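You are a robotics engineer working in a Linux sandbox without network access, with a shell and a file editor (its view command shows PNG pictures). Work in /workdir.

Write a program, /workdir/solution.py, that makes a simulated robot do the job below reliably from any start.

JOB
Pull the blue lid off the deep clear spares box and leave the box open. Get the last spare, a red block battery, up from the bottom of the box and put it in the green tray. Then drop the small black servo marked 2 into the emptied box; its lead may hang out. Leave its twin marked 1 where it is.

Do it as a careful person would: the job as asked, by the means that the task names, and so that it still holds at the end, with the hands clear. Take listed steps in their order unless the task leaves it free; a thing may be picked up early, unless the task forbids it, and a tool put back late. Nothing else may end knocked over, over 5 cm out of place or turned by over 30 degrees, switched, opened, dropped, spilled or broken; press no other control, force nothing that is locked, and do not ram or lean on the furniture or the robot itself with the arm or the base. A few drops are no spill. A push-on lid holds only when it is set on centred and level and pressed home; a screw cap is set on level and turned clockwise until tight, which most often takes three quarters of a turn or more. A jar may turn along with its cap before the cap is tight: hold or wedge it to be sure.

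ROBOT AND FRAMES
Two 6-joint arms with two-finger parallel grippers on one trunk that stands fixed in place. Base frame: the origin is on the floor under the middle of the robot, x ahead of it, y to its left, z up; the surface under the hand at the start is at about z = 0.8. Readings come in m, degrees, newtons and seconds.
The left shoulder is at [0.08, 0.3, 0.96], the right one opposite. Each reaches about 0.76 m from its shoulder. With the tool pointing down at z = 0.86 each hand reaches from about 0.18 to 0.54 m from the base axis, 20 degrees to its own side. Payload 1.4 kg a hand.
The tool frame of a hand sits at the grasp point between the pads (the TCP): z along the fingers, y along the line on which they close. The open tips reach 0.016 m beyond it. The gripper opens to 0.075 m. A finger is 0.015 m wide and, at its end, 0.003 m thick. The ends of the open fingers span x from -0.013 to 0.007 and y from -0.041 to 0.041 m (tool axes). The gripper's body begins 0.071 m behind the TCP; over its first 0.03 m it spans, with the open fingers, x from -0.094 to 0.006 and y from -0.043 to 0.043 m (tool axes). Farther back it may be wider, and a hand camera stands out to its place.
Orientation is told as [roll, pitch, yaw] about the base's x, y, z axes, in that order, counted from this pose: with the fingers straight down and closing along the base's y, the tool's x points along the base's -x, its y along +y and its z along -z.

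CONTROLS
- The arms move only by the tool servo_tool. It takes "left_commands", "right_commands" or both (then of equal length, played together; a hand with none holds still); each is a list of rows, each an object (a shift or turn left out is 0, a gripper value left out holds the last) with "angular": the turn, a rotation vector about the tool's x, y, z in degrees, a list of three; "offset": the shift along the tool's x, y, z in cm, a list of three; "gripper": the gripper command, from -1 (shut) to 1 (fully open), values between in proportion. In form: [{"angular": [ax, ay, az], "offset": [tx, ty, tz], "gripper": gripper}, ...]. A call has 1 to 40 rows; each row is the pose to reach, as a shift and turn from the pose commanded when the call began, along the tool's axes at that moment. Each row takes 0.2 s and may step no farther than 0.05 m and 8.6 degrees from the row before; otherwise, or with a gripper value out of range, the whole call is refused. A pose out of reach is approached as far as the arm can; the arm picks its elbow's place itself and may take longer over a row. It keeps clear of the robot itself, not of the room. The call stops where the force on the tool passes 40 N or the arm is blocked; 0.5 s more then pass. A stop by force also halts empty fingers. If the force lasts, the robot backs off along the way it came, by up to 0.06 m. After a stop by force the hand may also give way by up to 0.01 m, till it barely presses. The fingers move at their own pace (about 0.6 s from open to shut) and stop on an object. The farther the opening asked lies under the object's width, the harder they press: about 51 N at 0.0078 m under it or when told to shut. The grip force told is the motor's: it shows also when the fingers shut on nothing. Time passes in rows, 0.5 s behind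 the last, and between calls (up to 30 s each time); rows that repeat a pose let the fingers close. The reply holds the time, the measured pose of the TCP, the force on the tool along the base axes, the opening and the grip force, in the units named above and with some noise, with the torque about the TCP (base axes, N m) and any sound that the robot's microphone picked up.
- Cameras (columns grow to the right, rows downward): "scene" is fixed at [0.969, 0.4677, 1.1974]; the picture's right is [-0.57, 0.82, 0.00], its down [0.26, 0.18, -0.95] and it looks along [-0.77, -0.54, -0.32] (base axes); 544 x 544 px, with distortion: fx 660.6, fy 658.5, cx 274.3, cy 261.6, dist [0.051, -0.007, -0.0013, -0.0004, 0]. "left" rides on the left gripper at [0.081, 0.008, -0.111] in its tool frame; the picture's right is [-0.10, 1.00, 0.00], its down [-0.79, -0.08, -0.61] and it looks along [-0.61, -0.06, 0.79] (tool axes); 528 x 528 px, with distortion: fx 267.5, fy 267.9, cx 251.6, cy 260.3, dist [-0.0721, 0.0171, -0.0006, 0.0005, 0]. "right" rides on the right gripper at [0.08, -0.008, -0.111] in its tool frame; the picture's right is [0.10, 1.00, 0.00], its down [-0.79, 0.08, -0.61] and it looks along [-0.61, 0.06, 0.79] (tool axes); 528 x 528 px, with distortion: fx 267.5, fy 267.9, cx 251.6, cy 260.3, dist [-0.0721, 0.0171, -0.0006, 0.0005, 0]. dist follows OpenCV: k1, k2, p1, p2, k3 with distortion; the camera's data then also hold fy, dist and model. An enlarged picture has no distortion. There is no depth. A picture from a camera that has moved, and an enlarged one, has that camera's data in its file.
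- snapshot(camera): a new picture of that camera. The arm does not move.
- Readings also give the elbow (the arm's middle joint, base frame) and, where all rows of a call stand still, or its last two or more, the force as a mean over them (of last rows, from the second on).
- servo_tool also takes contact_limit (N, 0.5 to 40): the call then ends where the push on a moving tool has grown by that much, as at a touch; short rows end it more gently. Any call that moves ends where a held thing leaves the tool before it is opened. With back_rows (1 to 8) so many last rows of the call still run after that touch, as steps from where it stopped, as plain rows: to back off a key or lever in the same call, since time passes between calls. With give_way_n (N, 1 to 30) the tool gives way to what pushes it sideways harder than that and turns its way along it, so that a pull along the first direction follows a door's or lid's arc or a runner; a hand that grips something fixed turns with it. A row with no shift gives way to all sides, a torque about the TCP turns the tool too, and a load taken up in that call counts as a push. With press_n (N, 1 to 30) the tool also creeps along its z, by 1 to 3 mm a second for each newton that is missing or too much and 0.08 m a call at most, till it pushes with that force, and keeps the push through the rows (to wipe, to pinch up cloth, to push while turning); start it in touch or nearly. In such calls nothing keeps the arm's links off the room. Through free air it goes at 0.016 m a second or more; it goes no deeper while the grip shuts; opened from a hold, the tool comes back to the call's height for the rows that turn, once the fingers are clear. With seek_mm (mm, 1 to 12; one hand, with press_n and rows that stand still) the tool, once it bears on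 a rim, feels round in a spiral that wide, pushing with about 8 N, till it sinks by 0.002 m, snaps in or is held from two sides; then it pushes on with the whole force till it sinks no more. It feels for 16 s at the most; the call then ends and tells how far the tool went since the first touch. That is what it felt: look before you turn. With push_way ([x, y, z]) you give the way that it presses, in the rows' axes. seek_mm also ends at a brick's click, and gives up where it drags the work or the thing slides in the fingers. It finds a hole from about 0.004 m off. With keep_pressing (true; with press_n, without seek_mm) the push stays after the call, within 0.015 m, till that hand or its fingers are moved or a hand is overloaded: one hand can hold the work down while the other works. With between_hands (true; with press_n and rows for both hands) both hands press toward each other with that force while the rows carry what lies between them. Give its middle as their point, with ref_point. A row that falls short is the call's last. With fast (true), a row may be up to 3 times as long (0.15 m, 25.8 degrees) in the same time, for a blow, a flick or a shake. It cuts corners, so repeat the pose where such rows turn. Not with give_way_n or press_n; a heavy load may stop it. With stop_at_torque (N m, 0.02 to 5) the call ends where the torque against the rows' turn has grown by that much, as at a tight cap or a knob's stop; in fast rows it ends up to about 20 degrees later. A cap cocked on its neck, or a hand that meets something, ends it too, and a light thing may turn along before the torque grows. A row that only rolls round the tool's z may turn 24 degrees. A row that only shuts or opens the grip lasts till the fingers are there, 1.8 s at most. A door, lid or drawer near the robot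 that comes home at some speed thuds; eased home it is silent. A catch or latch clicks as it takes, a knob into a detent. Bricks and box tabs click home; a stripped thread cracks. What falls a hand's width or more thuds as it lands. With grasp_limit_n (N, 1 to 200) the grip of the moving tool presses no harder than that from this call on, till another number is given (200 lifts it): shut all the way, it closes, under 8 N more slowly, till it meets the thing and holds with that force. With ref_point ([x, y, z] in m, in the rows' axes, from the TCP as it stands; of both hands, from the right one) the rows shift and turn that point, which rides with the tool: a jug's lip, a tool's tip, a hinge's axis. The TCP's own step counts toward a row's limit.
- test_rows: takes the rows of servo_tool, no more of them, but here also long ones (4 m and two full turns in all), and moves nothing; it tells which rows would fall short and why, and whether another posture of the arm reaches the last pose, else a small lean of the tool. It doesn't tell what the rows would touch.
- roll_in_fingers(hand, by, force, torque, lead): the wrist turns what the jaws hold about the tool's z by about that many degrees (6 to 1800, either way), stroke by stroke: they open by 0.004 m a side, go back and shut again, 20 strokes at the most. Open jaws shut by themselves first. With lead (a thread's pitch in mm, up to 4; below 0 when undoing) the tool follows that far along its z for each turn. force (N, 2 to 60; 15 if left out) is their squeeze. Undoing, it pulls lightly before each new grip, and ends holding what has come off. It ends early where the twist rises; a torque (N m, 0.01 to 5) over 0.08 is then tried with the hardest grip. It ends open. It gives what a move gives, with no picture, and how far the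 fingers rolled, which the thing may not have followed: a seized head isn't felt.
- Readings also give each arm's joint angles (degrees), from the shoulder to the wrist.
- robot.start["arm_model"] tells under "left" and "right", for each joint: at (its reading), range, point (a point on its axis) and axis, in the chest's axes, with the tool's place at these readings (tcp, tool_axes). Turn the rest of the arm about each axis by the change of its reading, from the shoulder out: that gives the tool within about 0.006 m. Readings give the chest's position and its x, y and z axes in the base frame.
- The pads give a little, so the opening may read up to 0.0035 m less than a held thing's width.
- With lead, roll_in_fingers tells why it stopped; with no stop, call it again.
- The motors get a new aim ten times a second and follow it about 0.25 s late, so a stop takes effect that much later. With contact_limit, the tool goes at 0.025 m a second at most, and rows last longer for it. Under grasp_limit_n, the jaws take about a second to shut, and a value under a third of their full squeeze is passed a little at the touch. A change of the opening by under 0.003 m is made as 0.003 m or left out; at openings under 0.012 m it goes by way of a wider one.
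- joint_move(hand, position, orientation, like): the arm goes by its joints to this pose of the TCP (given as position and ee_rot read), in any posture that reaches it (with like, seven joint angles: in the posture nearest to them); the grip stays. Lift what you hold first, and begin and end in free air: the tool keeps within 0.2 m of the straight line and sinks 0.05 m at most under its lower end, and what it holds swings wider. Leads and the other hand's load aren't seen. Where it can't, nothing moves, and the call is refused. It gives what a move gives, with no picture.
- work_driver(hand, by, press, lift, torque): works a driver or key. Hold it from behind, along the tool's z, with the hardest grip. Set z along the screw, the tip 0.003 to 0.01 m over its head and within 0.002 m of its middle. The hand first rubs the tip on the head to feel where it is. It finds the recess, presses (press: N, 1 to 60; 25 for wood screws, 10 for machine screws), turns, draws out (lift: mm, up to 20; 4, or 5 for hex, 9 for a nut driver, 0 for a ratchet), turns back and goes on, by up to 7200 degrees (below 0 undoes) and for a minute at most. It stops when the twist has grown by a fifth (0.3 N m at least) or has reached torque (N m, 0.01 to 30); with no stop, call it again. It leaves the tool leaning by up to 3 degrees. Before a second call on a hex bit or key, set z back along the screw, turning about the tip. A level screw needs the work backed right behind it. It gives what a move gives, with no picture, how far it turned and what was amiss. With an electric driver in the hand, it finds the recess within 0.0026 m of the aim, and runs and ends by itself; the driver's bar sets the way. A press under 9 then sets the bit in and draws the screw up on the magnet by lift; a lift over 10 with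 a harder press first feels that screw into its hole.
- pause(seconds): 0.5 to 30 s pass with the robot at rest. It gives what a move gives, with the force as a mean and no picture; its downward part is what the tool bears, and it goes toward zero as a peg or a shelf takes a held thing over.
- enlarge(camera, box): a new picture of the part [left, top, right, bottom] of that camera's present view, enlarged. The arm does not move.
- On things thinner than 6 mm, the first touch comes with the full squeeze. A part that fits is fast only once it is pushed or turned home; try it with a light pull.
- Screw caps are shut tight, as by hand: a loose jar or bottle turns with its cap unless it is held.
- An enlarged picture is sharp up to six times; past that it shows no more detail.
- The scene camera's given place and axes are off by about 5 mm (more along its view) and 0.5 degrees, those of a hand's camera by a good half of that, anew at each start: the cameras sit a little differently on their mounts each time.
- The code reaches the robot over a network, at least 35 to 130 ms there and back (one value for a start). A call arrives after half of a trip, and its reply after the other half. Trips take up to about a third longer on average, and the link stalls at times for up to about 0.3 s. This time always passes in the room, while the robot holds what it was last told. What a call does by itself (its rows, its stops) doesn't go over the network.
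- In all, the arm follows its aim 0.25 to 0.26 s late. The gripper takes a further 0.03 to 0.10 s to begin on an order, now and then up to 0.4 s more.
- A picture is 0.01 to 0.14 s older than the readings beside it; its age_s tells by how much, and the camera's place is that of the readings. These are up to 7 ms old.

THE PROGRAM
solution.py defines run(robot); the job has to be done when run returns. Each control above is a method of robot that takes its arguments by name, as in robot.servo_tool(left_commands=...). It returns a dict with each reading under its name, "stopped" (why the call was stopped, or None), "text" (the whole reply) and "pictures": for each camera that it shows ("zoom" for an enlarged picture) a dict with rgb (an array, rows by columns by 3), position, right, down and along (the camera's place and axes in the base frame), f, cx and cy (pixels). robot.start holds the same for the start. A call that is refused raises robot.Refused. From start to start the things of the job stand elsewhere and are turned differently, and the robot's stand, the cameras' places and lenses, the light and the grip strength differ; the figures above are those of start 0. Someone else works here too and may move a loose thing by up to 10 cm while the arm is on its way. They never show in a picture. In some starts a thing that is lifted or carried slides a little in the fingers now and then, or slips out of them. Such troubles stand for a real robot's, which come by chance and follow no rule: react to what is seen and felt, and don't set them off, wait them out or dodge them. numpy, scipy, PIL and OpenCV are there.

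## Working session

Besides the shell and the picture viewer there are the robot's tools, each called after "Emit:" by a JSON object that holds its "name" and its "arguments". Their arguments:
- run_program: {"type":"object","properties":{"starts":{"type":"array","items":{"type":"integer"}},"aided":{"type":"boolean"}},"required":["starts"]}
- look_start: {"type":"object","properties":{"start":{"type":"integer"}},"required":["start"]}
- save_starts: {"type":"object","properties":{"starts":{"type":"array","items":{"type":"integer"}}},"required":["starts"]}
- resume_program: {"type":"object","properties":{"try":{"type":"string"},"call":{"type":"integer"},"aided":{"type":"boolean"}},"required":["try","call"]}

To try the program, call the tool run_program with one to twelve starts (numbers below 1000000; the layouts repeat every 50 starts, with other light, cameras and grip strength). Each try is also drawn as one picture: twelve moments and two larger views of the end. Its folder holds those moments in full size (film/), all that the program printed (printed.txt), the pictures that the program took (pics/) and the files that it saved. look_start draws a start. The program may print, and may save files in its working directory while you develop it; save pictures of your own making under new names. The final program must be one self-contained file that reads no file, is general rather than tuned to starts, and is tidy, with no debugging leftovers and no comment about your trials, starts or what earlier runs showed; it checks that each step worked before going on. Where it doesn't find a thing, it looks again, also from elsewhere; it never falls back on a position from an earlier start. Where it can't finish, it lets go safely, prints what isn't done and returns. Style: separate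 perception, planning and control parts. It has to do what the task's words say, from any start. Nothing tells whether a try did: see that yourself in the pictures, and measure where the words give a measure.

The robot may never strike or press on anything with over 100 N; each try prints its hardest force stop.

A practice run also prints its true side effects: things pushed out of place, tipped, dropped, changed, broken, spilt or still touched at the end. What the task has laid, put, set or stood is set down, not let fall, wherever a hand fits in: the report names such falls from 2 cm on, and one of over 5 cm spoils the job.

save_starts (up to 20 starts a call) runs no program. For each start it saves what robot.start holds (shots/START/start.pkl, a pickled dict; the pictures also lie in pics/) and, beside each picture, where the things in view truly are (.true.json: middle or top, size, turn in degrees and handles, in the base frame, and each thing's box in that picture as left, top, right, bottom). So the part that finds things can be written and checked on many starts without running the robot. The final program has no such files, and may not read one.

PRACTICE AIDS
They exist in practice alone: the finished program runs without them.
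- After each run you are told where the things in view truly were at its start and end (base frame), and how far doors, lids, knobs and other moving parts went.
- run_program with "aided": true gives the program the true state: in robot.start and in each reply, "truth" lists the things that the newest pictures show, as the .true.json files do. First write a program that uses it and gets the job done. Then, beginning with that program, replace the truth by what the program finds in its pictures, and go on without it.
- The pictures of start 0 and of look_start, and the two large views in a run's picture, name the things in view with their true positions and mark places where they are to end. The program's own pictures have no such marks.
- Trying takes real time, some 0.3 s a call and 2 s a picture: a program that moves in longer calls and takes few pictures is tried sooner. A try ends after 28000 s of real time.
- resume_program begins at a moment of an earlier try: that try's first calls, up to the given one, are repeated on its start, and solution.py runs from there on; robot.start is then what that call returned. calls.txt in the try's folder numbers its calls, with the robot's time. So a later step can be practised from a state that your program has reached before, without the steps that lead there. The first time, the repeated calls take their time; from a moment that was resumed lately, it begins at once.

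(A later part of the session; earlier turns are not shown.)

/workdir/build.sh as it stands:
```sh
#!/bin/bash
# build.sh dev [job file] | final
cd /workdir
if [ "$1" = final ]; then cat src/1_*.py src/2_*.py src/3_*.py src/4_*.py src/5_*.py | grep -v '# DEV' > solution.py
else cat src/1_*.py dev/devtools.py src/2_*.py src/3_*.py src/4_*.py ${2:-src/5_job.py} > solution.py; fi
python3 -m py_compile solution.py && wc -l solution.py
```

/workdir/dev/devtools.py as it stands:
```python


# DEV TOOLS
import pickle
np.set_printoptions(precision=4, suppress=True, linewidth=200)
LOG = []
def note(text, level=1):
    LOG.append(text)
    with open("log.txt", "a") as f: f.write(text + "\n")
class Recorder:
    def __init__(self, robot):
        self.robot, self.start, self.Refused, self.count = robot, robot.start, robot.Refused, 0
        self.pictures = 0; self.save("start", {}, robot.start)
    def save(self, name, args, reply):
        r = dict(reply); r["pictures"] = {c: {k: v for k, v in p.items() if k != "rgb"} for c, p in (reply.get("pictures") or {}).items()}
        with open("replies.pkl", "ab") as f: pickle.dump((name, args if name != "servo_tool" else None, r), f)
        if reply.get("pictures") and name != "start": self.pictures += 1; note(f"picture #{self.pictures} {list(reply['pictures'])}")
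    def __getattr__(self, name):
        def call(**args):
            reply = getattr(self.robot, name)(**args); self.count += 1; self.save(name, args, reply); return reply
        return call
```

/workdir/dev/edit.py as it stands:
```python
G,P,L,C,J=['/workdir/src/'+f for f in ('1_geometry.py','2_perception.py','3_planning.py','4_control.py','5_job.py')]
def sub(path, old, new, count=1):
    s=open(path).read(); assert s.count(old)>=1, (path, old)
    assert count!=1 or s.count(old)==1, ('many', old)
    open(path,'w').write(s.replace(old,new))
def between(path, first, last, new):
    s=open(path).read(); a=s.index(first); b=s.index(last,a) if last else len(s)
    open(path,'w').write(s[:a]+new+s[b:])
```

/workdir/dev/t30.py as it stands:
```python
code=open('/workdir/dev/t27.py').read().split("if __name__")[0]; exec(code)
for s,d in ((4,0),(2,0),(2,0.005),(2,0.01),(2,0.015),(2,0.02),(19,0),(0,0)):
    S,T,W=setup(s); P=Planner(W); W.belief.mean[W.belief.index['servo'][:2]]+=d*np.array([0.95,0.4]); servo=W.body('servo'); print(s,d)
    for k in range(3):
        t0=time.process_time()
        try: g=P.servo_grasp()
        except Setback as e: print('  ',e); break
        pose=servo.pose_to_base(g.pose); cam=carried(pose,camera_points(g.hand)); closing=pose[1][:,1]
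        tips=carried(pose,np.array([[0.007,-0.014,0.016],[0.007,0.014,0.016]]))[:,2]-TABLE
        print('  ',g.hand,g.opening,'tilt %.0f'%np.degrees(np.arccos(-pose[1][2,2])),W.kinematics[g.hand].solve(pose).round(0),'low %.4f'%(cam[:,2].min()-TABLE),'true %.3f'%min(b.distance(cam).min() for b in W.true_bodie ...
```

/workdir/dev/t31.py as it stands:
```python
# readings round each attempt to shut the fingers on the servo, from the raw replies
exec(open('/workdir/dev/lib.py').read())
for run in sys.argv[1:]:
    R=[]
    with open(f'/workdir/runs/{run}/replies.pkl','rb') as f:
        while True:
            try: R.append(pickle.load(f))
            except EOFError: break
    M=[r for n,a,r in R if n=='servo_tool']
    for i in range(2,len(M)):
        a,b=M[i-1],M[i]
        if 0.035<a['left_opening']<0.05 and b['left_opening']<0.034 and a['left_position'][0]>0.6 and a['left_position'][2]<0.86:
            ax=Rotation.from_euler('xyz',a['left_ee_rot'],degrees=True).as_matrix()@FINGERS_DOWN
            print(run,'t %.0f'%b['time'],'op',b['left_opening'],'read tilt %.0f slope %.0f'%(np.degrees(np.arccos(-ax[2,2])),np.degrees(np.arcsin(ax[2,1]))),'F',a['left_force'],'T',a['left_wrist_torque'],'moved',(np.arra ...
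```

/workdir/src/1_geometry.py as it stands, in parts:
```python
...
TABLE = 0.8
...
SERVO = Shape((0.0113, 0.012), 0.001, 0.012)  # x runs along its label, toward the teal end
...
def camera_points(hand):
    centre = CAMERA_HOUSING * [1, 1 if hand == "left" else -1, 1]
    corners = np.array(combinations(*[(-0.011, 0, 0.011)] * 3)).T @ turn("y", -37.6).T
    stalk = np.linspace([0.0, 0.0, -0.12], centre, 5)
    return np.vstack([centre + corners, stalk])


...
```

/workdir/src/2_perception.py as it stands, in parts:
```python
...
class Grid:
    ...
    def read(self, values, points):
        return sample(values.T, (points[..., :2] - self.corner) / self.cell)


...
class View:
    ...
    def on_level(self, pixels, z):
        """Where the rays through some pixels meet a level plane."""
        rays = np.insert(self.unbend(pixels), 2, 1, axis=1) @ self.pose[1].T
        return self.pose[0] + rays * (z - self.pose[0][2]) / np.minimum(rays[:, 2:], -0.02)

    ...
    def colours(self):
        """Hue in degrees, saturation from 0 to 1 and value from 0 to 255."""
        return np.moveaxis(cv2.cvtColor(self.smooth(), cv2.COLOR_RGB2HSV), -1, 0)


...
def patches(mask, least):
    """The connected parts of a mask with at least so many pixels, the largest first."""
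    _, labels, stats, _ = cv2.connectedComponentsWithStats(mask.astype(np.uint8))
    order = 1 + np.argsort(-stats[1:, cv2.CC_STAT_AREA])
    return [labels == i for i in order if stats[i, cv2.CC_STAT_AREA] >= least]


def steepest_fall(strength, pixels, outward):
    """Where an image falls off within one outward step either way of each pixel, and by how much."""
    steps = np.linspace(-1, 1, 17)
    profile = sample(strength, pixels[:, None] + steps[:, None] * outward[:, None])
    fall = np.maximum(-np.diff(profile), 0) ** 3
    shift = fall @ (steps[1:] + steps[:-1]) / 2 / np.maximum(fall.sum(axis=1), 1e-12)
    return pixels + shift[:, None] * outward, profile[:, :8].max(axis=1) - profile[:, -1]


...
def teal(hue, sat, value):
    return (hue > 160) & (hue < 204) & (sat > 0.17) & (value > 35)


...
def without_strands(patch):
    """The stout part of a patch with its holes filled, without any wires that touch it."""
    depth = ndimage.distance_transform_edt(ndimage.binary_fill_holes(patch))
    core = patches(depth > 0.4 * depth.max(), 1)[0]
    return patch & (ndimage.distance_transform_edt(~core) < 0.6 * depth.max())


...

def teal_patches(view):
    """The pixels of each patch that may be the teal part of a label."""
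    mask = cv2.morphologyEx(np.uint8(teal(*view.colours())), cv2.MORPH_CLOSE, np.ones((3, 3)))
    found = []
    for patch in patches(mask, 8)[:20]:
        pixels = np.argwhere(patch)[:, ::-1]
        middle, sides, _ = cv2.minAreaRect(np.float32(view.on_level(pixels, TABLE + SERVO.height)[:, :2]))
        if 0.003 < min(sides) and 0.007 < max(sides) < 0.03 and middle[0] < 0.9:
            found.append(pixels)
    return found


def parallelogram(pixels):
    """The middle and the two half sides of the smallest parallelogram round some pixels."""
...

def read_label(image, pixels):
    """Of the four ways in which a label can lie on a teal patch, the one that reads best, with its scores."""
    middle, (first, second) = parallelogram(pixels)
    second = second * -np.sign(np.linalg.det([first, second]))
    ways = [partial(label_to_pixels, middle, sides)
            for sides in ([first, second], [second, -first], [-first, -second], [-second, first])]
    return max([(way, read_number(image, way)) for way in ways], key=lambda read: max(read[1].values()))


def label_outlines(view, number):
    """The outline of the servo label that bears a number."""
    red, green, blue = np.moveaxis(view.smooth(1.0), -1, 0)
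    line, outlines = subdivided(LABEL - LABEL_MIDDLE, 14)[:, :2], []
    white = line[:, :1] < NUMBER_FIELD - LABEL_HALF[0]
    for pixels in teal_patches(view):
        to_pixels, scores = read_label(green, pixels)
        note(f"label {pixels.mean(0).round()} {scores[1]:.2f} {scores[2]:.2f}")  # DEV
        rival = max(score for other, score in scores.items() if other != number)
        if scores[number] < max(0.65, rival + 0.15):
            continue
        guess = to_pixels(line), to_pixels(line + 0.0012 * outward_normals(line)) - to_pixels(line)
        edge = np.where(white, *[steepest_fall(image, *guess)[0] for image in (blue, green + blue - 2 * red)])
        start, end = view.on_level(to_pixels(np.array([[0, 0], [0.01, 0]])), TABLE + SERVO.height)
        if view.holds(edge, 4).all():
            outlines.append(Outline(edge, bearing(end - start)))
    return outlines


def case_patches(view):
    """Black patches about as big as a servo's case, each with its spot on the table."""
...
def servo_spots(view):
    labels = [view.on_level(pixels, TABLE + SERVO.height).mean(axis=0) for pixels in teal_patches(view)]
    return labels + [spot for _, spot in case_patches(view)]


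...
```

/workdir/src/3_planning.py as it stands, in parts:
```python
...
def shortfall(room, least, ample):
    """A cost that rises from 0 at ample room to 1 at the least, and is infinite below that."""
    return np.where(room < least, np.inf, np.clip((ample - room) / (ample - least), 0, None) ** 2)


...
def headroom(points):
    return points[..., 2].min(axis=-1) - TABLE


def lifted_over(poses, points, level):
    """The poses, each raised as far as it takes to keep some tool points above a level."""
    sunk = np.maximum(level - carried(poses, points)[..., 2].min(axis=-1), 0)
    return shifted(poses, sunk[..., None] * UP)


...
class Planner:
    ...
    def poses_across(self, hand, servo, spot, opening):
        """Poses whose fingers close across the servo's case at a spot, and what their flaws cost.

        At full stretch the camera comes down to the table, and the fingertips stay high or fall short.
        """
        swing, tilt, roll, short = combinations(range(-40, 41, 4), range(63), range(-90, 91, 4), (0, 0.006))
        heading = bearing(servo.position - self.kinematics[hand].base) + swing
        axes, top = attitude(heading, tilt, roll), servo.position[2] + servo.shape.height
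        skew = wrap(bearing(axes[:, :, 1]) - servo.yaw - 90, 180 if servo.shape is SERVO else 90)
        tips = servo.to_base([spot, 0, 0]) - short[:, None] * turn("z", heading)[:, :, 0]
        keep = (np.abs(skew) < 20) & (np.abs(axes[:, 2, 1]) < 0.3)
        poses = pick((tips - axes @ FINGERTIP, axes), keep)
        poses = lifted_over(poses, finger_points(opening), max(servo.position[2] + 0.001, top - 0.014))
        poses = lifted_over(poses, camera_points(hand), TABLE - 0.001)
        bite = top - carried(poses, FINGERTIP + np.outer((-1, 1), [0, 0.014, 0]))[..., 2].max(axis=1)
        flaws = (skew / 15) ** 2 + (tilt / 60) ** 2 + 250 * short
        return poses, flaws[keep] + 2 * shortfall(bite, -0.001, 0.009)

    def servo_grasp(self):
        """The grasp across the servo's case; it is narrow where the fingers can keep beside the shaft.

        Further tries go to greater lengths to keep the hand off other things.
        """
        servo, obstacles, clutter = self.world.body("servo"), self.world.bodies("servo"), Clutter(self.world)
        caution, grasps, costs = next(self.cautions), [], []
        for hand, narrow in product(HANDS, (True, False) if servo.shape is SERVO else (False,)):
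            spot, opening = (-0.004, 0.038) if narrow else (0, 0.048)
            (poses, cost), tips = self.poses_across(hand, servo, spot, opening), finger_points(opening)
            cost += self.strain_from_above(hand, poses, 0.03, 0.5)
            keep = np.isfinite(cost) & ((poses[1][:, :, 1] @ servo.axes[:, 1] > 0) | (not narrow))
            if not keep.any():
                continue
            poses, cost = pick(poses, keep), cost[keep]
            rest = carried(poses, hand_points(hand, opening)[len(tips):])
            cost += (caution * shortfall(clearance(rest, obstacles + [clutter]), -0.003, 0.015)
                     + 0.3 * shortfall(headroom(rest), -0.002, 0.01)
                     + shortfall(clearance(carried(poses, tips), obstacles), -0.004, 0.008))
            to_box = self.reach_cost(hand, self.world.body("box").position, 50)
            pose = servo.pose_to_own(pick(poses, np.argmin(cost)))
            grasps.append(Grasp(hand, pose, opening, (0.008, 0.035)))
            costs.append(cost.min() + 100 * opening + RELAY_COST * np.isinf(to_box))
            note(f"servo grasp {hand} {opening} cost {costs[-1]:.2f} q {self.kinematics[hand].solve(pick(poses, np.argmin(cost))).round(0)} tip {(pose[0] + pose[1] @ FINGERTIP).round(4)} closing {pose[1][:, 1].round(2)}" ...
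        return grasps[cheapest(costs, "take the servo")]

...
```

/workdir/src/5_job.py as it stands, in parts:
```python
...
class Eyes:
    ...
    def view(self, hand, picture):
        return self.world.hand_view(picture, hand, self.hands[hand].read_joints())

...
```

```bash
cd /workdir && cp -r src tmp/src_047 && cat > dev/e60.py <<'EOF'
exec(open('dev/edit.py').read())
sub(P,'''def teal_patches(view):
    """The pixels of each patch that may be the teal part of a label."""
    mask = cv2.morphologyEx(np.uint8(teal(*view.colours())), cv2.MORPH_CLOSE, np.ones((3, 3)))
    found = []
    for patch in patches(mask, 8)[:20]:
        pixels = np.argwhere(patch)[:, ::-1]
        middle, sides, _ = cv2.minAreaRect(np.float32(view.on_level(pixels, TABLE + SERVO.height)[:, :2]))
        if 0.003 < min(sides) and 0.007 < max(sides) < 0.03 and middle[0] < 0.9:
            found.append(pixels)
    return found
''','''def teal_patches(view):
    """The patches that may be the teal part of a label, each with its spot on the table."""
    mask = cv2.morphologyEx(np.uint8(teal(*view.colours())), cv2.MORPH_CLOSE, np.ones((3, 3)))
    found = []
    for patch in patches(mask, 8)[:20]:
        spots = view.on_level(pixels_of(patch), TABLE + SERVO.height)
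        middle, sides, _ = cv2.minAreaRect(np.float32(spots[:, :2]))
        if 0.003 < min(sides) and 0.007 < max(sides) < 0.03 and middle[0] < 0.9:
            found.append((patch, spots.mean(axis=0)))
    return found
''')
sub(P,'''def read_label(image, pixels):
    """Of the four ways in which a label can lie on a teal patch, the one that reads best, with its scores."""
    middle, (first, second) = parallelogram(pixels)
    second = second * -np.sign(np.linalg.det([first, second]))
    ways = [partial(label_to_pixels, middle, sides)
            for sides in ([first, second], [second, -first], [-first, -second], [-second, first])]
    return''','''def read_label(image, patch):
    """Of the ways in which a label can lie on a teal patch, the one that reads best, with its scores."""
    ways = []
    for part in (patch, without_strands(patch)):
        middle, (first, second) = parallelogram(pixels_of(part))
        second = second * -np.sign(np.linalg.det([first, second]))
        ways += [partial(label_to_pixels, middle, sides)
                 for sides in ([first, second], [second, -first], [-first, -second], [-second, first])]
    return''')
sub(P,'''    for pixels in teal_patches(view):
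        to_pixels, scores = read_label(green, pixels)
        note(f"label {pixels.mean(0).round()} {scores[1]:.2f} {scores[2]:.2f}")  # DEV''','''    for patch, _ in teal_patches(view):
        to_pixels, scores = read_label(green, patch)
        note(f"label {pixels_of(patch).mean(0).round()} {scores[1]:.2f} {scores[2]:.2f}")  # DEV''')
sub(P,'''        pixels = np.argwhere(patch)[:, ::-1]
        spots = view.on_level(pixels, TABLE + 0.01)''','''        pixels = pixels_of(patch)
        spots = view.on_level(pixels, TABLE + 0.01)''')
sub(P,'''    labels = [view.on_level(pixels, TABLE + SERVO.height).mean(axis=0) for pixels in teal_patches(view)]
    return labels + [spot for _, spot in case_patches(view)]''','''    return [spot for _, spot in teal_patches(view) + case_patches(view)]''')
sub(P,'''def steepest_fall(''','''def pixels_of(patch):
    return np.argwhere(patch)[:, ::-1]


def steepest_fall(''')
sub(P,'"""The stout part of a patch with its holes filled, without any wires that touch it."""','"""The stout part of a patch with its holes filled, without any wires or streaks that touch it."""')
EOF
python3 dev/e60.py && grep -n "teal_patches\|read_label" src/*.py && python3 dev/t30.py; python3 dev/t31.py $(cd runs; ls -d 047_*)
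```

```text
src/2_perception.py:369:def teal_patches(view):
src/2_perception.py:412:def read_label(image, patch):
src/2_perception.py:428:    for patch, _ in teal_patches(view):
src/2_perception.py:429:        to_pixels, scores = read_label(green, patch)
src/2_perception.py:461:    return [spot for _, spot in teal_patches(view) + case_patches(view)]
4 0
   left 0.038 tilt 54 [25. 70. 47.  9. 86. -5.] low 0.0067 true 0.005 skew 8 slope 2 tips [0.0012 0.002 ] x -0.0040 0.6s
   left 0.038 tilt 56 [ 21.  73.  42.  13.  67. -23.] low 0.0022 true 0.011 skew -14 slope 5 tips [0.0017 0.0041] x -0.0040 0.5s
   left 0.038 tilt 56 [ 21.  73.  42.  13.  67. -23.] low 0.0022 true 0.011 skew -14 slope 5 tips [0.0017 0.0041] x -0.0040 0.5s
2 0
   left 0.038 tilt 57 [20. 79. 31. 13. 86. -8.] low -0.0007 true 0.011 skew 11 slope 5 tips [0.0017 0.0041] x -0.0040 0.3s
   left 0.038 tilt 57 [20. 79. 30. 14. 86. -5.] low -0.0010 true 0.014 skew 13 slope 2 tips [0.0024 0.0032] x -0.0040 0.4s
   left 0.038 tilt 57 [20. 79. 30. 14. 86. -5.] low -0.0010 true 0.014 skew 13 slope 2 tips [0.0024 0.0032] x -0.0040 0.4s
2 0.005
   left 0.038 tilt 58 [19. 80. 29. 13. 86. -5.] low -0.0010 true 0.010 skew 14 slope 2 tips [0.0054 0.0062] x -0.0040 0.3s
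   left 0.038 tilt 58 [21. 80. 30. 13. 90. -6.] low -0.0010 true 0.013 skew 16 slope 5 tips [0.0043 0.0068] x -0.0040 0.4s
   left 0.038 tilt 58 [21. 80. 30. 13. 90. -6.] low -0.0010 true 0.013 skew 16 slope 5 tips [0.0043 0.0068] x -0.0040 0.3s
2 0.01
   left 0.038 tilt 57 [19. 80. 28. 15. 86. -8.] low -0.0007 true 0.007 skew 12 slope 5 tips [0.0017 0.0041] x -0.0098 0.3s
   left 0.038 tilt 57 [20. 80. 28. 15. 90. -6.] low -0.0007 true 0.014 skew 16 slope 5 tips [0.0017 0.0041] x -0.0097 0.3s
   left 0.038 tilt 57 [20. 80. 28. 15. 90. -6.] low -0.0007 true 0.014 skew 16 slope 5 tips [0.0017 0.0041] x -0.0097 0.3s
2 0.015
   left 0.038 tilt 59 [19. 79. 31. 11. 86. -5.] low -0.0010 true 0.006 skew 14 slope 2 tips [0.0083 0.0091] x -0.0098 0.3s
   left 0.038 tilt 59 [20. 78. 32. 11. 90. -2.] low -0.0010 true 0.012 skew 18 slope 2 tips [0.0083 0.0091] x -0.0097 0.3s
   left 0.038 tilt 59 [20. 78. 32. 11. 90. -2.] low -0.0010 true 0.012 skew 18 slope 2 tips [0.0083 0.0091] x -0.0097 0.3s
2 0.02
   found no way to take the servo
19 0
   left 0.038 tilt 56 [ 14.  73.  42.  10.  78. -14.] low 0.0022 true 0.003 skew 7 slope 5 tips [0.0017 0.0041] x -0.0040 0.4s
   left 0.038 tilt 56 [ 14.  73.  42.  10.  78. -14.] low 0.0022 true 0.003 skew 7 slope 5 tips [0.0017 0.0041] x -0.0040 0.5s
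   left 0.038 tilt 58 [ 12.  76.  36.  14.  62. -33.] low 0.0005 true 0.010 skew -13 slope 12 tips [0.0026 0.0083] x -0.0040 0.5s
0 0
   left 0.038 tilt 39 [ 22.  63.  51.  28.  82. -13.] low 0.0451 true 0.031 skew 2 slope 1 tips [0.0012 0.0018] x -0.0040 1.1s
   left 0.038 tilt 39 [ 22.  63.  51.  28.  82. -13.] low 0.0451 true 0.031 skew 2 slope 1 tips [0.0012 0.0018] x -0.0040 1.0s
   left 0.038 tilt 39 [ 22.  63.  51.  28.  82. -13.] low 0.0451 true 0.031 skew 2 slope 1 tips [0.0012 0.0018] x -0.0040 0.9s
047_start2002 t 212 op 0.0268 read tilt 58 slope 6 F [-7.4, 2.0, 3.8] T [0.22, 0.41, 0.11] moved [ 0.0012 -0.0002  0.0014]
047_start2010 t 223 op 0.0274 read tilt 58 slope 10 F [-3.1, 0.3, 4.6] T [0.33, 0.71, 0.08] moved [ 0.0004 -0.0002 -0.0004]
047_start2016 t 210 op 0.0268 read tilt 55 slope -2 F [-1.0, -0.3, 5.3] T [0.51, 0.55, 0.02] moved [ 0.0002 -0.0001  0.0001]
047_start2022 t 243 op 0.0269 read tilt 59 slope -3 F [-3.2, 0.5, 4.5] T [0.39, 0.64, 0.02] moved [ 0.0001  0.     -0.0001]
047_start2025 t 234 op 0.0269 read tilt 54 slope -0 F [-6.7, 3.6, 2.6] T [0.01, 0.02, 0.0] moved [ 0.0017 -0.0003  0.001 ]
047_start2038 t 275 op 0.0268 read tilt 59 slope 9 F [-9.4, 3.4, 3.2] T [0.13, 0.22, 0.0] moved [ 0.0003 -0.0005  0.    ]
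047_start2040 t 213 op 0.0272 read tilt 59 slope 7 F [-1.6, 1.2, 1.3] T [-0.01, 0.07, 0.04] moved [-0.0001 -0.0015  0.0005]
047_start2045 t 222 op 0.027 read tilt 60 slope 3 F [-3.1, 0.0, 2.0] T [-0.02, 0.07, 0.06] moved [0.001  0.0007 0.0004]
047_start2046 t 233 op 0.027 read tilt 55 slope 4 F [-6.9, 2.5, 4.5] T [0.24, 0.34, -0.02] moved [-0.0001  0.0001  0.0002]
047_start2052 t 215 op 0.027 read tilt 58 slope 6 F [-5.1, 1.5, 0.9] T [0.02, 0.02, 0.05] moved [ 0.0006 -0.0001  0.0002]
047_start2060 t 242 op 0.0225 read tilt 58 slope 10 F [-1.6, 0.1, 3.6] T [0.27, 0.53, 0.06] moved [ 0.0024 -0.0003  0.0022]
047_start2069 t 221 op 0.0272 read tilt 58 slope 4 F [0.2, -0.2, 3.6] T [0.26, 0.46, -0.06] moved [ 0.0001  0.0001 -0.0004]
```

```bash
cd /workdir && cat src/1_geometry.py
```

```text
"""Open the spares box, put its battery in the tray and put servo 2 in the box.

The parts, in order: geometry, perception, planning, control, the job.
Lengths are in metres and angles in degrees, in the base frame unless a note says otherwise.
A pose is a pair (position, axes); the place of a thing is (x, y, z, yaw, pitch, roll).
"""
import copy
from contextlib import suppress
from dataclasses import dataclass, replace
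from functools import partial
from itertools import cycle, product

import cv2
import numpy as np
from scipy import ndimage
from scipy.optimize import least_squares
from scipy.spatial.transform import Rotation

# ======================================================================================
# Geometry
# ======================================================================================

HANDS = ("left", "right")
OTHER = {"left": "right", "right": "left"}
TABLE = 0.8
UP = np.array([0.0, 0.0, 1.0])
FINGERS_DOWN = np.diag([-1.0, 1.0, -1.0])
FULL_OPENING = 0.075
JOINTS = [0, 1, 3, 4, 5, 6]  # the entries of a joint reading that move


def turn(axis, angle):
    """Rotation matrices about a base axis, for one angle or an array of them."""
    i, j = {"x": (1, 2), "y": (2, 0), "z": (0, 1)}[axis]
    angle = np.radians(angle)
    matrix = np.zeros(np.shape(angle) + (3, 3))
    matrix[..., 3 - i - j, 3 - i - j] = 1
    matrix[..., i, i] = matrix[..., j, j] = np.cos(angle)
    matrix[..., j, i] = np.sin(angle)
    matrix[..., i, j] = -np.sin(angle)
    return matrix


def attitude(heading, tilt, roll=0.0):
    """Tool axes for fingers that lean from straight down toward a heading, then roll."""
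    return turn("z", heading) @ turn("y", -np.asarray(tilt)) @ FINGERS_DOWN @ turn("z", roll)


def rotate(axes, vector):
    return np.einsum("...ij,...j->...i", axes, vector)


def inverse(axes):
    return np.swapaxes(axes, -1, -2)


def rotation_vector(axes):
    return Rotation.from_matrix(axes).as_rotvec(degrees=True)


def from_rotation_vector(vector):
    return Rotation.from_rotvec(vector, degrees=True).as_matrix()


def norm(vectors):
    return np.linalg.norm(vectors, axis=-1)


def bearing(vector):
    return np.degrees(np.arctan2(vector[..., 1], vector[..., 0]))


def wrap(angle, period=360):
    return (angle + period / 2) % period - period / 2


def combinations(*ranges):
    """Every combination of the given values, as one flat array for each range."""
    return [a.ravel() for a in np.meshgrid(*[np.asarray(r, float) for r in ranges], indexing="ij")]


def shifted(pose, shift):
    return pose[0] + shift, pose[1]


def straight_path(start, end, steps):
    """Evenly spaced poses from just after one pose up to another."""
    share = np.arange(1, steps + 1)[:, None] / steps
    swing = rotation_vector(start[1].T @ end[1])
    return start[0] + share * (end[0] - start[0]), start[1] @ from_rotation_vector(share * swing)


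def subdivided(corners, parts):
    """Points along a closed line, so many to each of its sides."""
    share = (np.arange(parts)[:, None] + 0.5) / parts
    sides = np.roll(corners, -1, axis=0) - corners
    return (corners[:, None] + share * sides[:, None]).reshape(-1, corners.shape[1])


def ring(half, radius, z, steps=8):
    """Points round a rectangle with rounded corners."""
    points = []
    for quarter, side in enumerate([(1, 1), (-1, 1), (-1, -1), (1, -1)]):
        angle = np.linspace(0, np.pi / 2, steps) + quarter * np.pi / 2
        centre = (np.asarray(half) - radius) * side
        points.append(centre + radius * np.c_[np.cos(angle), np.sin(angle)])
    return np.c_[np.vstack(points), np.full(4 * steps, z)]


@dataclass(frozen=True)
class Shape:
    """A block or an open vessel with rounded corners, its long side along its own x."""

    half: tuple  # half length and half width at the top
    radius: float
    height: float
    taper: float = 0.0  # how much the half sizes shrink toward the bottom
    bevel: float = 0.0  # radius of the top edge
    wall: float = 0.0  # wall thickness of a vessel; none for a block
    floor: float = 0.0

    def hull(self):
        half = np.array(self.half)
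        rings = [ring(half - self.taper, self.radius, 0.0)]
        for angle in np.radians([0, 30, 60, 90] if self.bevel else [0]):
            inset = self.bevel * (1 - np.cos(angle))
            z = self.height - self.bevel * (1 - np.sin(angle))
            rings.append(ring(half - inset, self.radius - inset, z))
        return np.vstack(rings)

    def skin(self):
        """Points all round the bottom and the top edge."""
        edge = subdivided(ring(self.half, self.radius, 0.0, 3), 3)
        return np.vstack([edge, edge + self.height * UP])

    def face(self):
        """Points all over the top."""
        edge = subdivided(ring(self.half, self.radius, self.height, 3), 3)
        return np.vstack([edge * [share, share, 1] for share in np.linspace(0, 1, 6)])

    def beside(self, points):
        """Signed distance of points from the side wall, seen from above."""
        depth = np.clip(1 - points[..., 2] / self.height, 0, 1)
        over = np.abs(points[..., :2]) - self.half + self.radius + self.taper * depth[..., None]
        return norm(np.maximum(over, 0)) + np.minimum(over.max(-1), 0) - self.radius

    def distance(self, points):
        side, above = self.beside(points), points[..., 2] - self.height
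        gap = np.abs(side + self.wall / 2) - self.wall / 2 if self.wall else side
        gap = np.where((gap > 0) & (above > 0), np.hypot(gap, above), np.maximum(gap, above))
        return np.where(side < 0, np.minimum(gap, points[..., 2] - self.floor), gap)


class Body:
    """A shape at a place."""

    def __init__(self, shape, place):
        self.shape, self.place = shape, np.array(place, float)
        self.position, self.yaw = self.place[:3], self.place[3]
        self.axes = turn("z", place[3]) @ turn("y", place[4]) @ turn("x", place[5])
        self.middle = self.to_base([0, 0, shape.height / 2])

    def upright(self):
        """The body set level, with its middle and its lowest point where they are."""
        lowest = self.to_base(self.shape.skin())[:, 2].min()
        return Body(self.shape, [*self.middle[:2], max(lowest, TABLE), self.yaw, 0, 0])

    def to_base(self, points):
        return self.position + np.asarray(points, float) @ self.axes.T

    def to_own(self, points):
        return (np.asarray(points, float) - self.position) @ self.axes

    def pose_to_base(self, pose):
        return self.to_base(pose[0]), self.axes @ pose[1]

    def pose_to_own(self, pose):
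        return self.to_own(pose[0]), self.axes.T @ pose[1]

    def beside(self, points):
        return self.shape.beside(self.to_own(points))

    def distance(self, points):
        return self.shape.distance(self.to_own(points))


BOX = Shape((0.081, 0.045), 0.026, 0.061, taper=0.008, wall=0.005, floor=0.004)
LID = Shape((0.085, 0.049), 0.030, 0.017, bevel=0.003)
LID_SEAT = 0.051  # height of the lid's lower edge on the shut box
LID_RECESS = 0.010  # height of the lid's sunken middle over its lower edge
LID_RIM = (0.079, 0.043)  # half length and half width of the raised rim round that middle
TRAY = Shape((0.075, 0.050), 0.008, 0.0215, taper=0.002, wall=0.006, floor=0.003)
BATTERY_SHAPES = [Shape((0.013, 0.0088), 0.002, 0.046),  # upright, flat and on edge
                  Shape((0.023, 0.013), 0.001, 0.0175), Shape((0.023, 0.0088), 0.001, 0.026)]
SERVO = Shape((0.0113, 0.012), 0.001, 0.012)  # x runs along its label, toward the teal end
SERVO_CASES = [Shape((0.013, 0.0113), 0.003, 0.012),  # its rough bulk: flat, on edge and on end
               Shape((0.013, 0.006), 0.003, 0.0225), Shape((0.0113, 0.006), 0.003, 0.026)]
ROBOT_BAR = Body(Shape((0.15, 0.4), 0.001, 0.11), (0, 0, TABLE, 0, 0, 0))

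PAD = np.array([0.0, 0.0, 0.006])  # the middle between the ends of the pads, in tool axes
FINGERTIP = np.array([0.005, 0.0, 0.014])  # between the corners that reach lowest
CAMERA_HOUSING = np.array([0.087, 0.008, -0.122])  # of the left hand; the right one mirrors it


def finger_points(opening):
    """Points on the outside of both fingers, in tool axes."""
    points = []
    for z in (0.016, 0.008, 0.0, -0.012, -0.024, -0.036, -0.05):
        front = -0.005 - 0.93 * (0.016 - z)
        thickness = np.interp(z, (-0.05, -0.012, 0.016), (0.027, 0.0075, 0.0028))
        for x, share in ((0.007, 0), (0.007, 1), (front / 2, 0.8), (front, 0), (front, 0.5)):
            points += [(x, side * (opening / 2 + share * thickness), z) for side in (-1, 1)]
    return np.array(points)


def camera_points(hand):
    centre = CAMERA_HOUSING * [1, 1 if hand == "left" else -1, 1]
    corners = np.array(combinations(*[(-0.011, 0, 0.011)] * 3)).T @ turn("y", -37.6).T
    stalk = np.linspace([0.0, 0.0, -0.12], centre, 5)
    return np.vstack([centre + corners, stalk])


def hand_points(hand, opening):
    """Points on the outside of a whole hand up to its wrist, in tool axes."""
    body = np.array(combinations((-0.097, -0.045, 0.007), (-0.045, 0, 0.045), (-0.052, -0.09))).T
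    wrist = np.array(combinations((-0.08, -0.01), (-0.035, 0.035), (-0.14, -0.2))).T
    return np.vstack([finger_points(opening), body, wrist, camera_points(hand)])


def carried(pose, points):
    """Points given in tool axes, in the base frame, for one pose or an array of poses."""
    return np.asarray(pose[0])[..., None, :] + points @ inverse(pose[1])


class Kinematics:
    """One arm: a turret, three pitch joints in one plane, and a two-joint wrist."""

    def __init__(self, start, hand):
        model = start["arm_model"][hand]
        at = np.array(model["at"], float)[JOINTS]
        point = np.array(model["point"], float)[JOINTS] + start["chest position"]
        roll_axis = np.array(model["axis"][6], float)
        tcp = np.array(model["tcp"], float) + start["chest position"]
        axes = Rotation.from_matrix(np.array(model["tool_axes"]).T).as_matrix()
        cross = point[5] + roll_axis * ((point[4] - point[5]) @ roll_axis)
        self.side = 1 if hand == "left" else -1  # the right arm's joints mirror the left's
        self.limits = np.array(model["range"], float)[JOINTS]
        self.base = point[0] * [1, 1, 0]
        self.cross = axes.T @ (cross - tcp)  # where the wrist's two axes meet, in tool axes
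        plane = ((np.vstack([point[1:4], cross]) - self.base) @ turn("z", -self.side * at[0]))[:, [2, 0]]
        links = np.diff(plane, axis=0)
        self.shoulder, self.lengths = plane[0], norm(links)
        self.zero = wrap(bearing(links) - np.cumsum(at[1:4]))
        self.straight_elbow = self.zero[0] - self.zero[1]

    def forward(self, joints):
        joints = np.asarray(joints, float)
        pitch = np.cumsum(joints[..., 1:4], axis=-1)
        slope = np.radians(pitch + self.zero)
        height = self.shoulder[0] + np.cos(slope) @ self.lengths
        reach = self.shoulder[1] + np.sin(slope) @ self.lengths
        turret = turn("z", -self.side * joints[..., 0])
        wrist = turn("x", self.side * (joints[..., 4] - 90)) @ turn("z", self.side * joints[..., 5])
        axes = turret @ turn("y", pitch[..., 2] - 180) @ wrist @ FINGERS_DOWN
        cross = self.base + rotate(turret, np.stack([reach, 0 * reach, height], axis=-1))
        return cross - axes @ self.cross, axes

    def solve(self, pose):
        """Joint angles with the elbow up; out of reach, the elbow reads straighter than straight."""
        position, axes = pose
        cross = position + axes @ self.cross - self.base
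        heading = bearing(cross)
        wrist = turn("z", -heading) @ axes @ FINGERS_DOWN
        pitch = 180 + np.degrees(np.arctan2(wrist[..., 0, 2], wrist[..., 2, 2]))
        sway = -np.degrees(np.arcsin(np.clip(wrist[..., 1, 2], -1, 1)))
        roll = np.degrees(np.arctan2(wrist[..., 1, 0], wrist[..., 1, 1]))
        upper, fore, last = self.lengths
        slope = np.radians(pitch + self.zero[2])
        rise = cross[..., 2] - self.shoulder[0] - last * np.cos(slope)
        reach = norm(cross[..., :2]) - self.shoulder[1] - last * np.sin(slope)
        cosine = (rise ** 2 + reach ** 2 - upper ** 2 - fore ** 2) / (2 * upper * fore)
        bend = np.arccos(np.clip(cosine, -1, 1))
        lean = np.arctan2(reach, rise) - np.arctan2(fore * np.sin(bend), upper + fore * np.cos(bend))
        shoulder = np.degrees(lean) - self.zero[0]
        elbow = np.degrees(bend - np.sqrt(2 * np.maximum(cosine - 1, 0))) + self.straight_elbow
        return np.stack([-self.side * heading, wrap(shoulder), elbow, wrap(pitch - shoulder - elbow),
                         90 + self.side * sway, self.side * roll], axis=-1)

    def reach(self, pose, bend):
        """Like solve, but stops short of a pose where the elbow would keep less than so much bend."""
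        position, axes = pose
        step = rotate(turn("z", bearing(position - self.base)), [0.001, 0, 0])
        for _ in range(100):
            joints = self.solve((position, axes))
            short = joints[..., 2:3] < self.straight_elbow + bend
            if not short.any():
                break
            position = position - step * short
        return joints

    def fit(self, joints, pose):
        """The joint angles that agree best with a joint reading and a finer pose reading."""
        positions, axes = self.forward(joints + np.vstack([np.zeros(6), 0.01 * np.eye(6)]))
        miss = np.c_[(positions - pose[0]) / 0.0001, rotation_vector(axes @ pose[1].T) / 0.15]
        slopes = np.vstack([(miss[1:] - miss[0]).T / 0.01, np.eye(6) / 0.15])
        return joints - np.linalg.lstsq(slopes, np.r_[miss[0], np.zeros(6)], rcond=None)[0]
```

```bash
cd /workdir && python3 - <<'EOF'
exec(open('dev/edit.py').read())
sub(L,"poses = lifted_over(poses, camera_points(hand), TABLE - 0.001)","poses = lifted_over(poses, camera_points(hand), TABLE + 0.002)")
sub(L,"At full stretch the camera comes down to the table, and the fingertips stay high or fall short.","At full stretch the camera hangs low, and the fingertips stay high or fall short.")
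sub(L,"0.3 * shortfall(headroom(rest), -0.002, 0.01)","0.3 * shortfall(headroom(rest), 0, 0.01)")
EOF
python3 dev/t30.py; for r in runs/047_*; do echo $r; grep "servo grasp left 0.038" $r/log.txt | cut -c1-150; done
```

```text
4 0
   left 0.038 tilt 54 [25. 70. 47.  9. 86. -5.] low 0.0067 true 0.005 skew 8 slope 2 tips [0.0012 0.002 ] x -0.0040 0.5s
   left 0.038 tilt 56 [ 21.  73.  42.  13.  67. -23.] low 0.0022 true 0.011 skew -14 slope 5 tips [0.0017 0.0041] x -0.0040 0.5s
   left 0.038 tilt 56 [ 21.  73.  42.  13.  67. -23.] low 0.0022 true 0.011 skew -14 slope 5 tips [0.0017 0.0041] x -0.0040 0.5s
2 0
   left 0.038 tilt 57 [20. 79. 30. 14. 86. -8.] low 0.0020 true 0.011 skew 11 slope 5 tips [0.0044 0.0068] x -0.0040 0.3s
   left 0.038 tilt 57 [20. 79. 30. 14. 86. -5.] low 0.0020 true 0.014 skew 13 slope 2 tips [0.0054 0.0062] x -0.0040 0.3s
   left 0.038 tilt 57 [20. 79. 30. 14. 86. -5.] low 0.0020 true 0.014 skew 13 slope 2 tips [0.0054 0.0062] x -0.0040 0.3s
2 0.005
   left 0.038 tilt 56 [20. 79. 29. 16. 86. -9.] low 0.0022 true 0.011 skew 11 slope 5 tips [0.0017 0.0041] x -0.0098 0.3s
   left 0.038 tilt 56 [20. 79. 29. 16. 86. -9.] low 0.0022 true 0.011 skew 11 slope 5 tips [0.0017 0.0041] x -0.0098 0.3s
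   left 0.038 tilt 57 [19. 77. 33. 13. 86. -5.] low 0.0020 true 0.015 skew 14 slope 2 tips [0.0054 0.0062] x -0.0098 0.3s
2 0.01
   left 0.038 tilt 57 [ 21.  80.  28.  15.  91. -10.] low 0.0020 true 0.010 skew 14 slope 8 tips [0.003 0.007] x -0.0097 0.3s
   left 0.038 tilt 57 [ 21.  80.  28.  15.  91. -10.] low 0.0020 true 0.010 skew 14 slope 8 tips [0.003 0.007] x -0.0097 0.3s
   left 0.038 tilt 57 [ 21.  80.  28.  15.  91. -10.] low 0.0020 true 0.010 skew 14 slope 8 tips [0.003 0.007] x -0.0097 0.3s
2 0.015
   left 0.038 tilt 58 [ 21.  80.  28.  14.  91. -13.] low 0.0020 true 0.002 skew 12 slope 12 tips [0.0041 0.0098] x -0.0097 0.3s
   left 0.038 tilt 58 [ 21.  80.  28.  14.  91. -13.] low 0.0020 true 0.002 skew 12 slope 12 tips [0.0041 0.0098] x -0.0097 0.3s
   left 0.038 tilt 58 [ 21.  80.  28.  14.  91. -13.] low 0.0020 true 0.002 skew 12 slope 12 tips [0.0041 0.0098] x -0.0097 0.3s
2 0.02
   found no way to take the servo
19 0
   left 0.038 tilt 55 [ 15.  74.  39.  13.  78. -14.] low 0.0052 true 0.003 skew 7 slope 5 tips [0.0017 0.0041] x -0.0040 0.4s
   left 0.038 tilt 55 [ 15.  74.  39.  13.  78. -14.] low 0.0052 true 0.003 skew 7 slope 5 tips [0.0017 0.0041] x -0.0040 0.4s
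   left 0.038 tilt 57 [ 12.  77.  33.  18.  63. -33.] low 0.0034 true 0.010 skew -13 slope 12 tips [0.0026 0.0083] x -0.0040 0.4s
0 0
   left 0.038 tilt 39 [ 22.  63.  51.  28.  82. -13.] low 0.0451 true 0.031 skew 2 slope 1 tips [0.0012 0.0018] x -0.0040 0.9s
   left 0.038 tilt 39 [ 22.  63.  51.  28.  82. -13.] low 0.0451 true 0.031 skew 2 slope 1 tips [0.0012 0.0018] x -0.0040 0.9s
   left 0.038 tilt 39 [ 22.  63.  51.  28.  82. -13.] low 0.0451 true 0.031 skew 2 slope 1 tips [0.0012 0.0018] x -0.0040 0.8s
runs/047_start2002
servo grasp left 0.038 cost 6.58 q [19. 79. 31. 13. 86. -8.] tip [-0.004  -0.      0.0057] closing [-0.19  0.98  0.09]
runs/047_start2010
servo grasp left 0.038 cost 7.10 q [ 19.  79.  32.  12.  86. -12.] tip [-0.004   0.      0.0077] closing [-0.16  0.98  0.15]
runs/047_start2016
servo grasp left 0.038 cost 6.05 q [22. 74. 39. 12. 74. -9.] tip [-0.004   0.      0.0044] closing [ 0.02  1.   -0.03]
runs/047_start2022
servo grasp left 0.038 cost 6.38 q [ 18.  78.  32.  13.  82. -11.] tip [-0.004  -0.      0.0057] closing [-0.12  0.99  0.09]
servo grasp left 0.038 cost 6.37 q [18. 79. 31. 14. 82. -7.] tip [-0.004  -0.      0.0056] closing [-0.16  0.99  0.03]
runs/047_start2025
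servo grasp left 0.038 cost 5.18 q [24. 72. 43. 11. 82. -8.] tip [-0.004  -0.      0.0044] closing [-0.08  1.    0.03]
runs/047_start2038
servo grasp left 0.038 cost 6.77 q [ 17.  78.  33.  12.  82. -15.] tip [-0.004  -0.      0.0078] closing [-0.1   0.98  0.15]
runs/047_start2040
servo grasp left 0.038 cost 6.37 q [ 20.  78.  32.  13.  82. -11.] tip [-0.004   0.      0.0057] closing [-0.12  0.99  0.09]
runs/047_start2045
servo grasp left 0.038 cost 6.41 q [ 19.  79.  30.  14.  82. -11.] tip [-0.004  -0.      0.0057] closing [-0.12  0.99  0.09]
runs/047_start2046
servo grasp left 0.038 cost 6.32 q [ 15.  78.  31.  14.  78. -14.] tip [-0.004   0.      0.0057] closing [-0.12  0.99  0.09]
runs/047_start2052
servo grasp left 0.038 cost 6.64 q [ 18.  80.  29.  15.  82. -11.] tip [-0.004   0.      0.0057] closing [-0.12  0.99  0.09]
runs/047_start2060
servo grasp left 0.038 cost 6.94 q [ 18.  78.  32.  12.  82. -15.] tip [-0.004   0.      0.0077] closing [-0.1   0.98  0.15]
runs/047_start2069
servo grasp left 0.038 cost 6.63 q [ 13.  75.  38.  12.  70. -20.] tip [-0.004   0.      0.0057] closing [0.02 1.   0.09]
```

```bash
cd /workdir && ./build.sh dev && cat dev/sum.sh
```

```text
2051 solution.py
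#!/bin/bash
# dev/sum.sh NNN : troubles and weak spots in the logs of a batch
cd /workdir; grep -H "SETBACK\|SHIFT" runs/$1_*/log.txt | sed 's#runs/##; s#/log.txt##' | cut -c1-170
grep -H "^adopt" runs/$1_*/log.txt | awk '{split($5,m,"="); split($6,a,"="); if (a[2]>20 || m[2]>0.65) print}' | sed 's#runs/##; s#/log.txt##' | cut -c1-110
for f in runs/$1_*/log.txt; do echo -n "$(echo $f | sed 's#.*start##; s#/log.txt##'):$(grep -c '^picture' $f) "; done; echo
```

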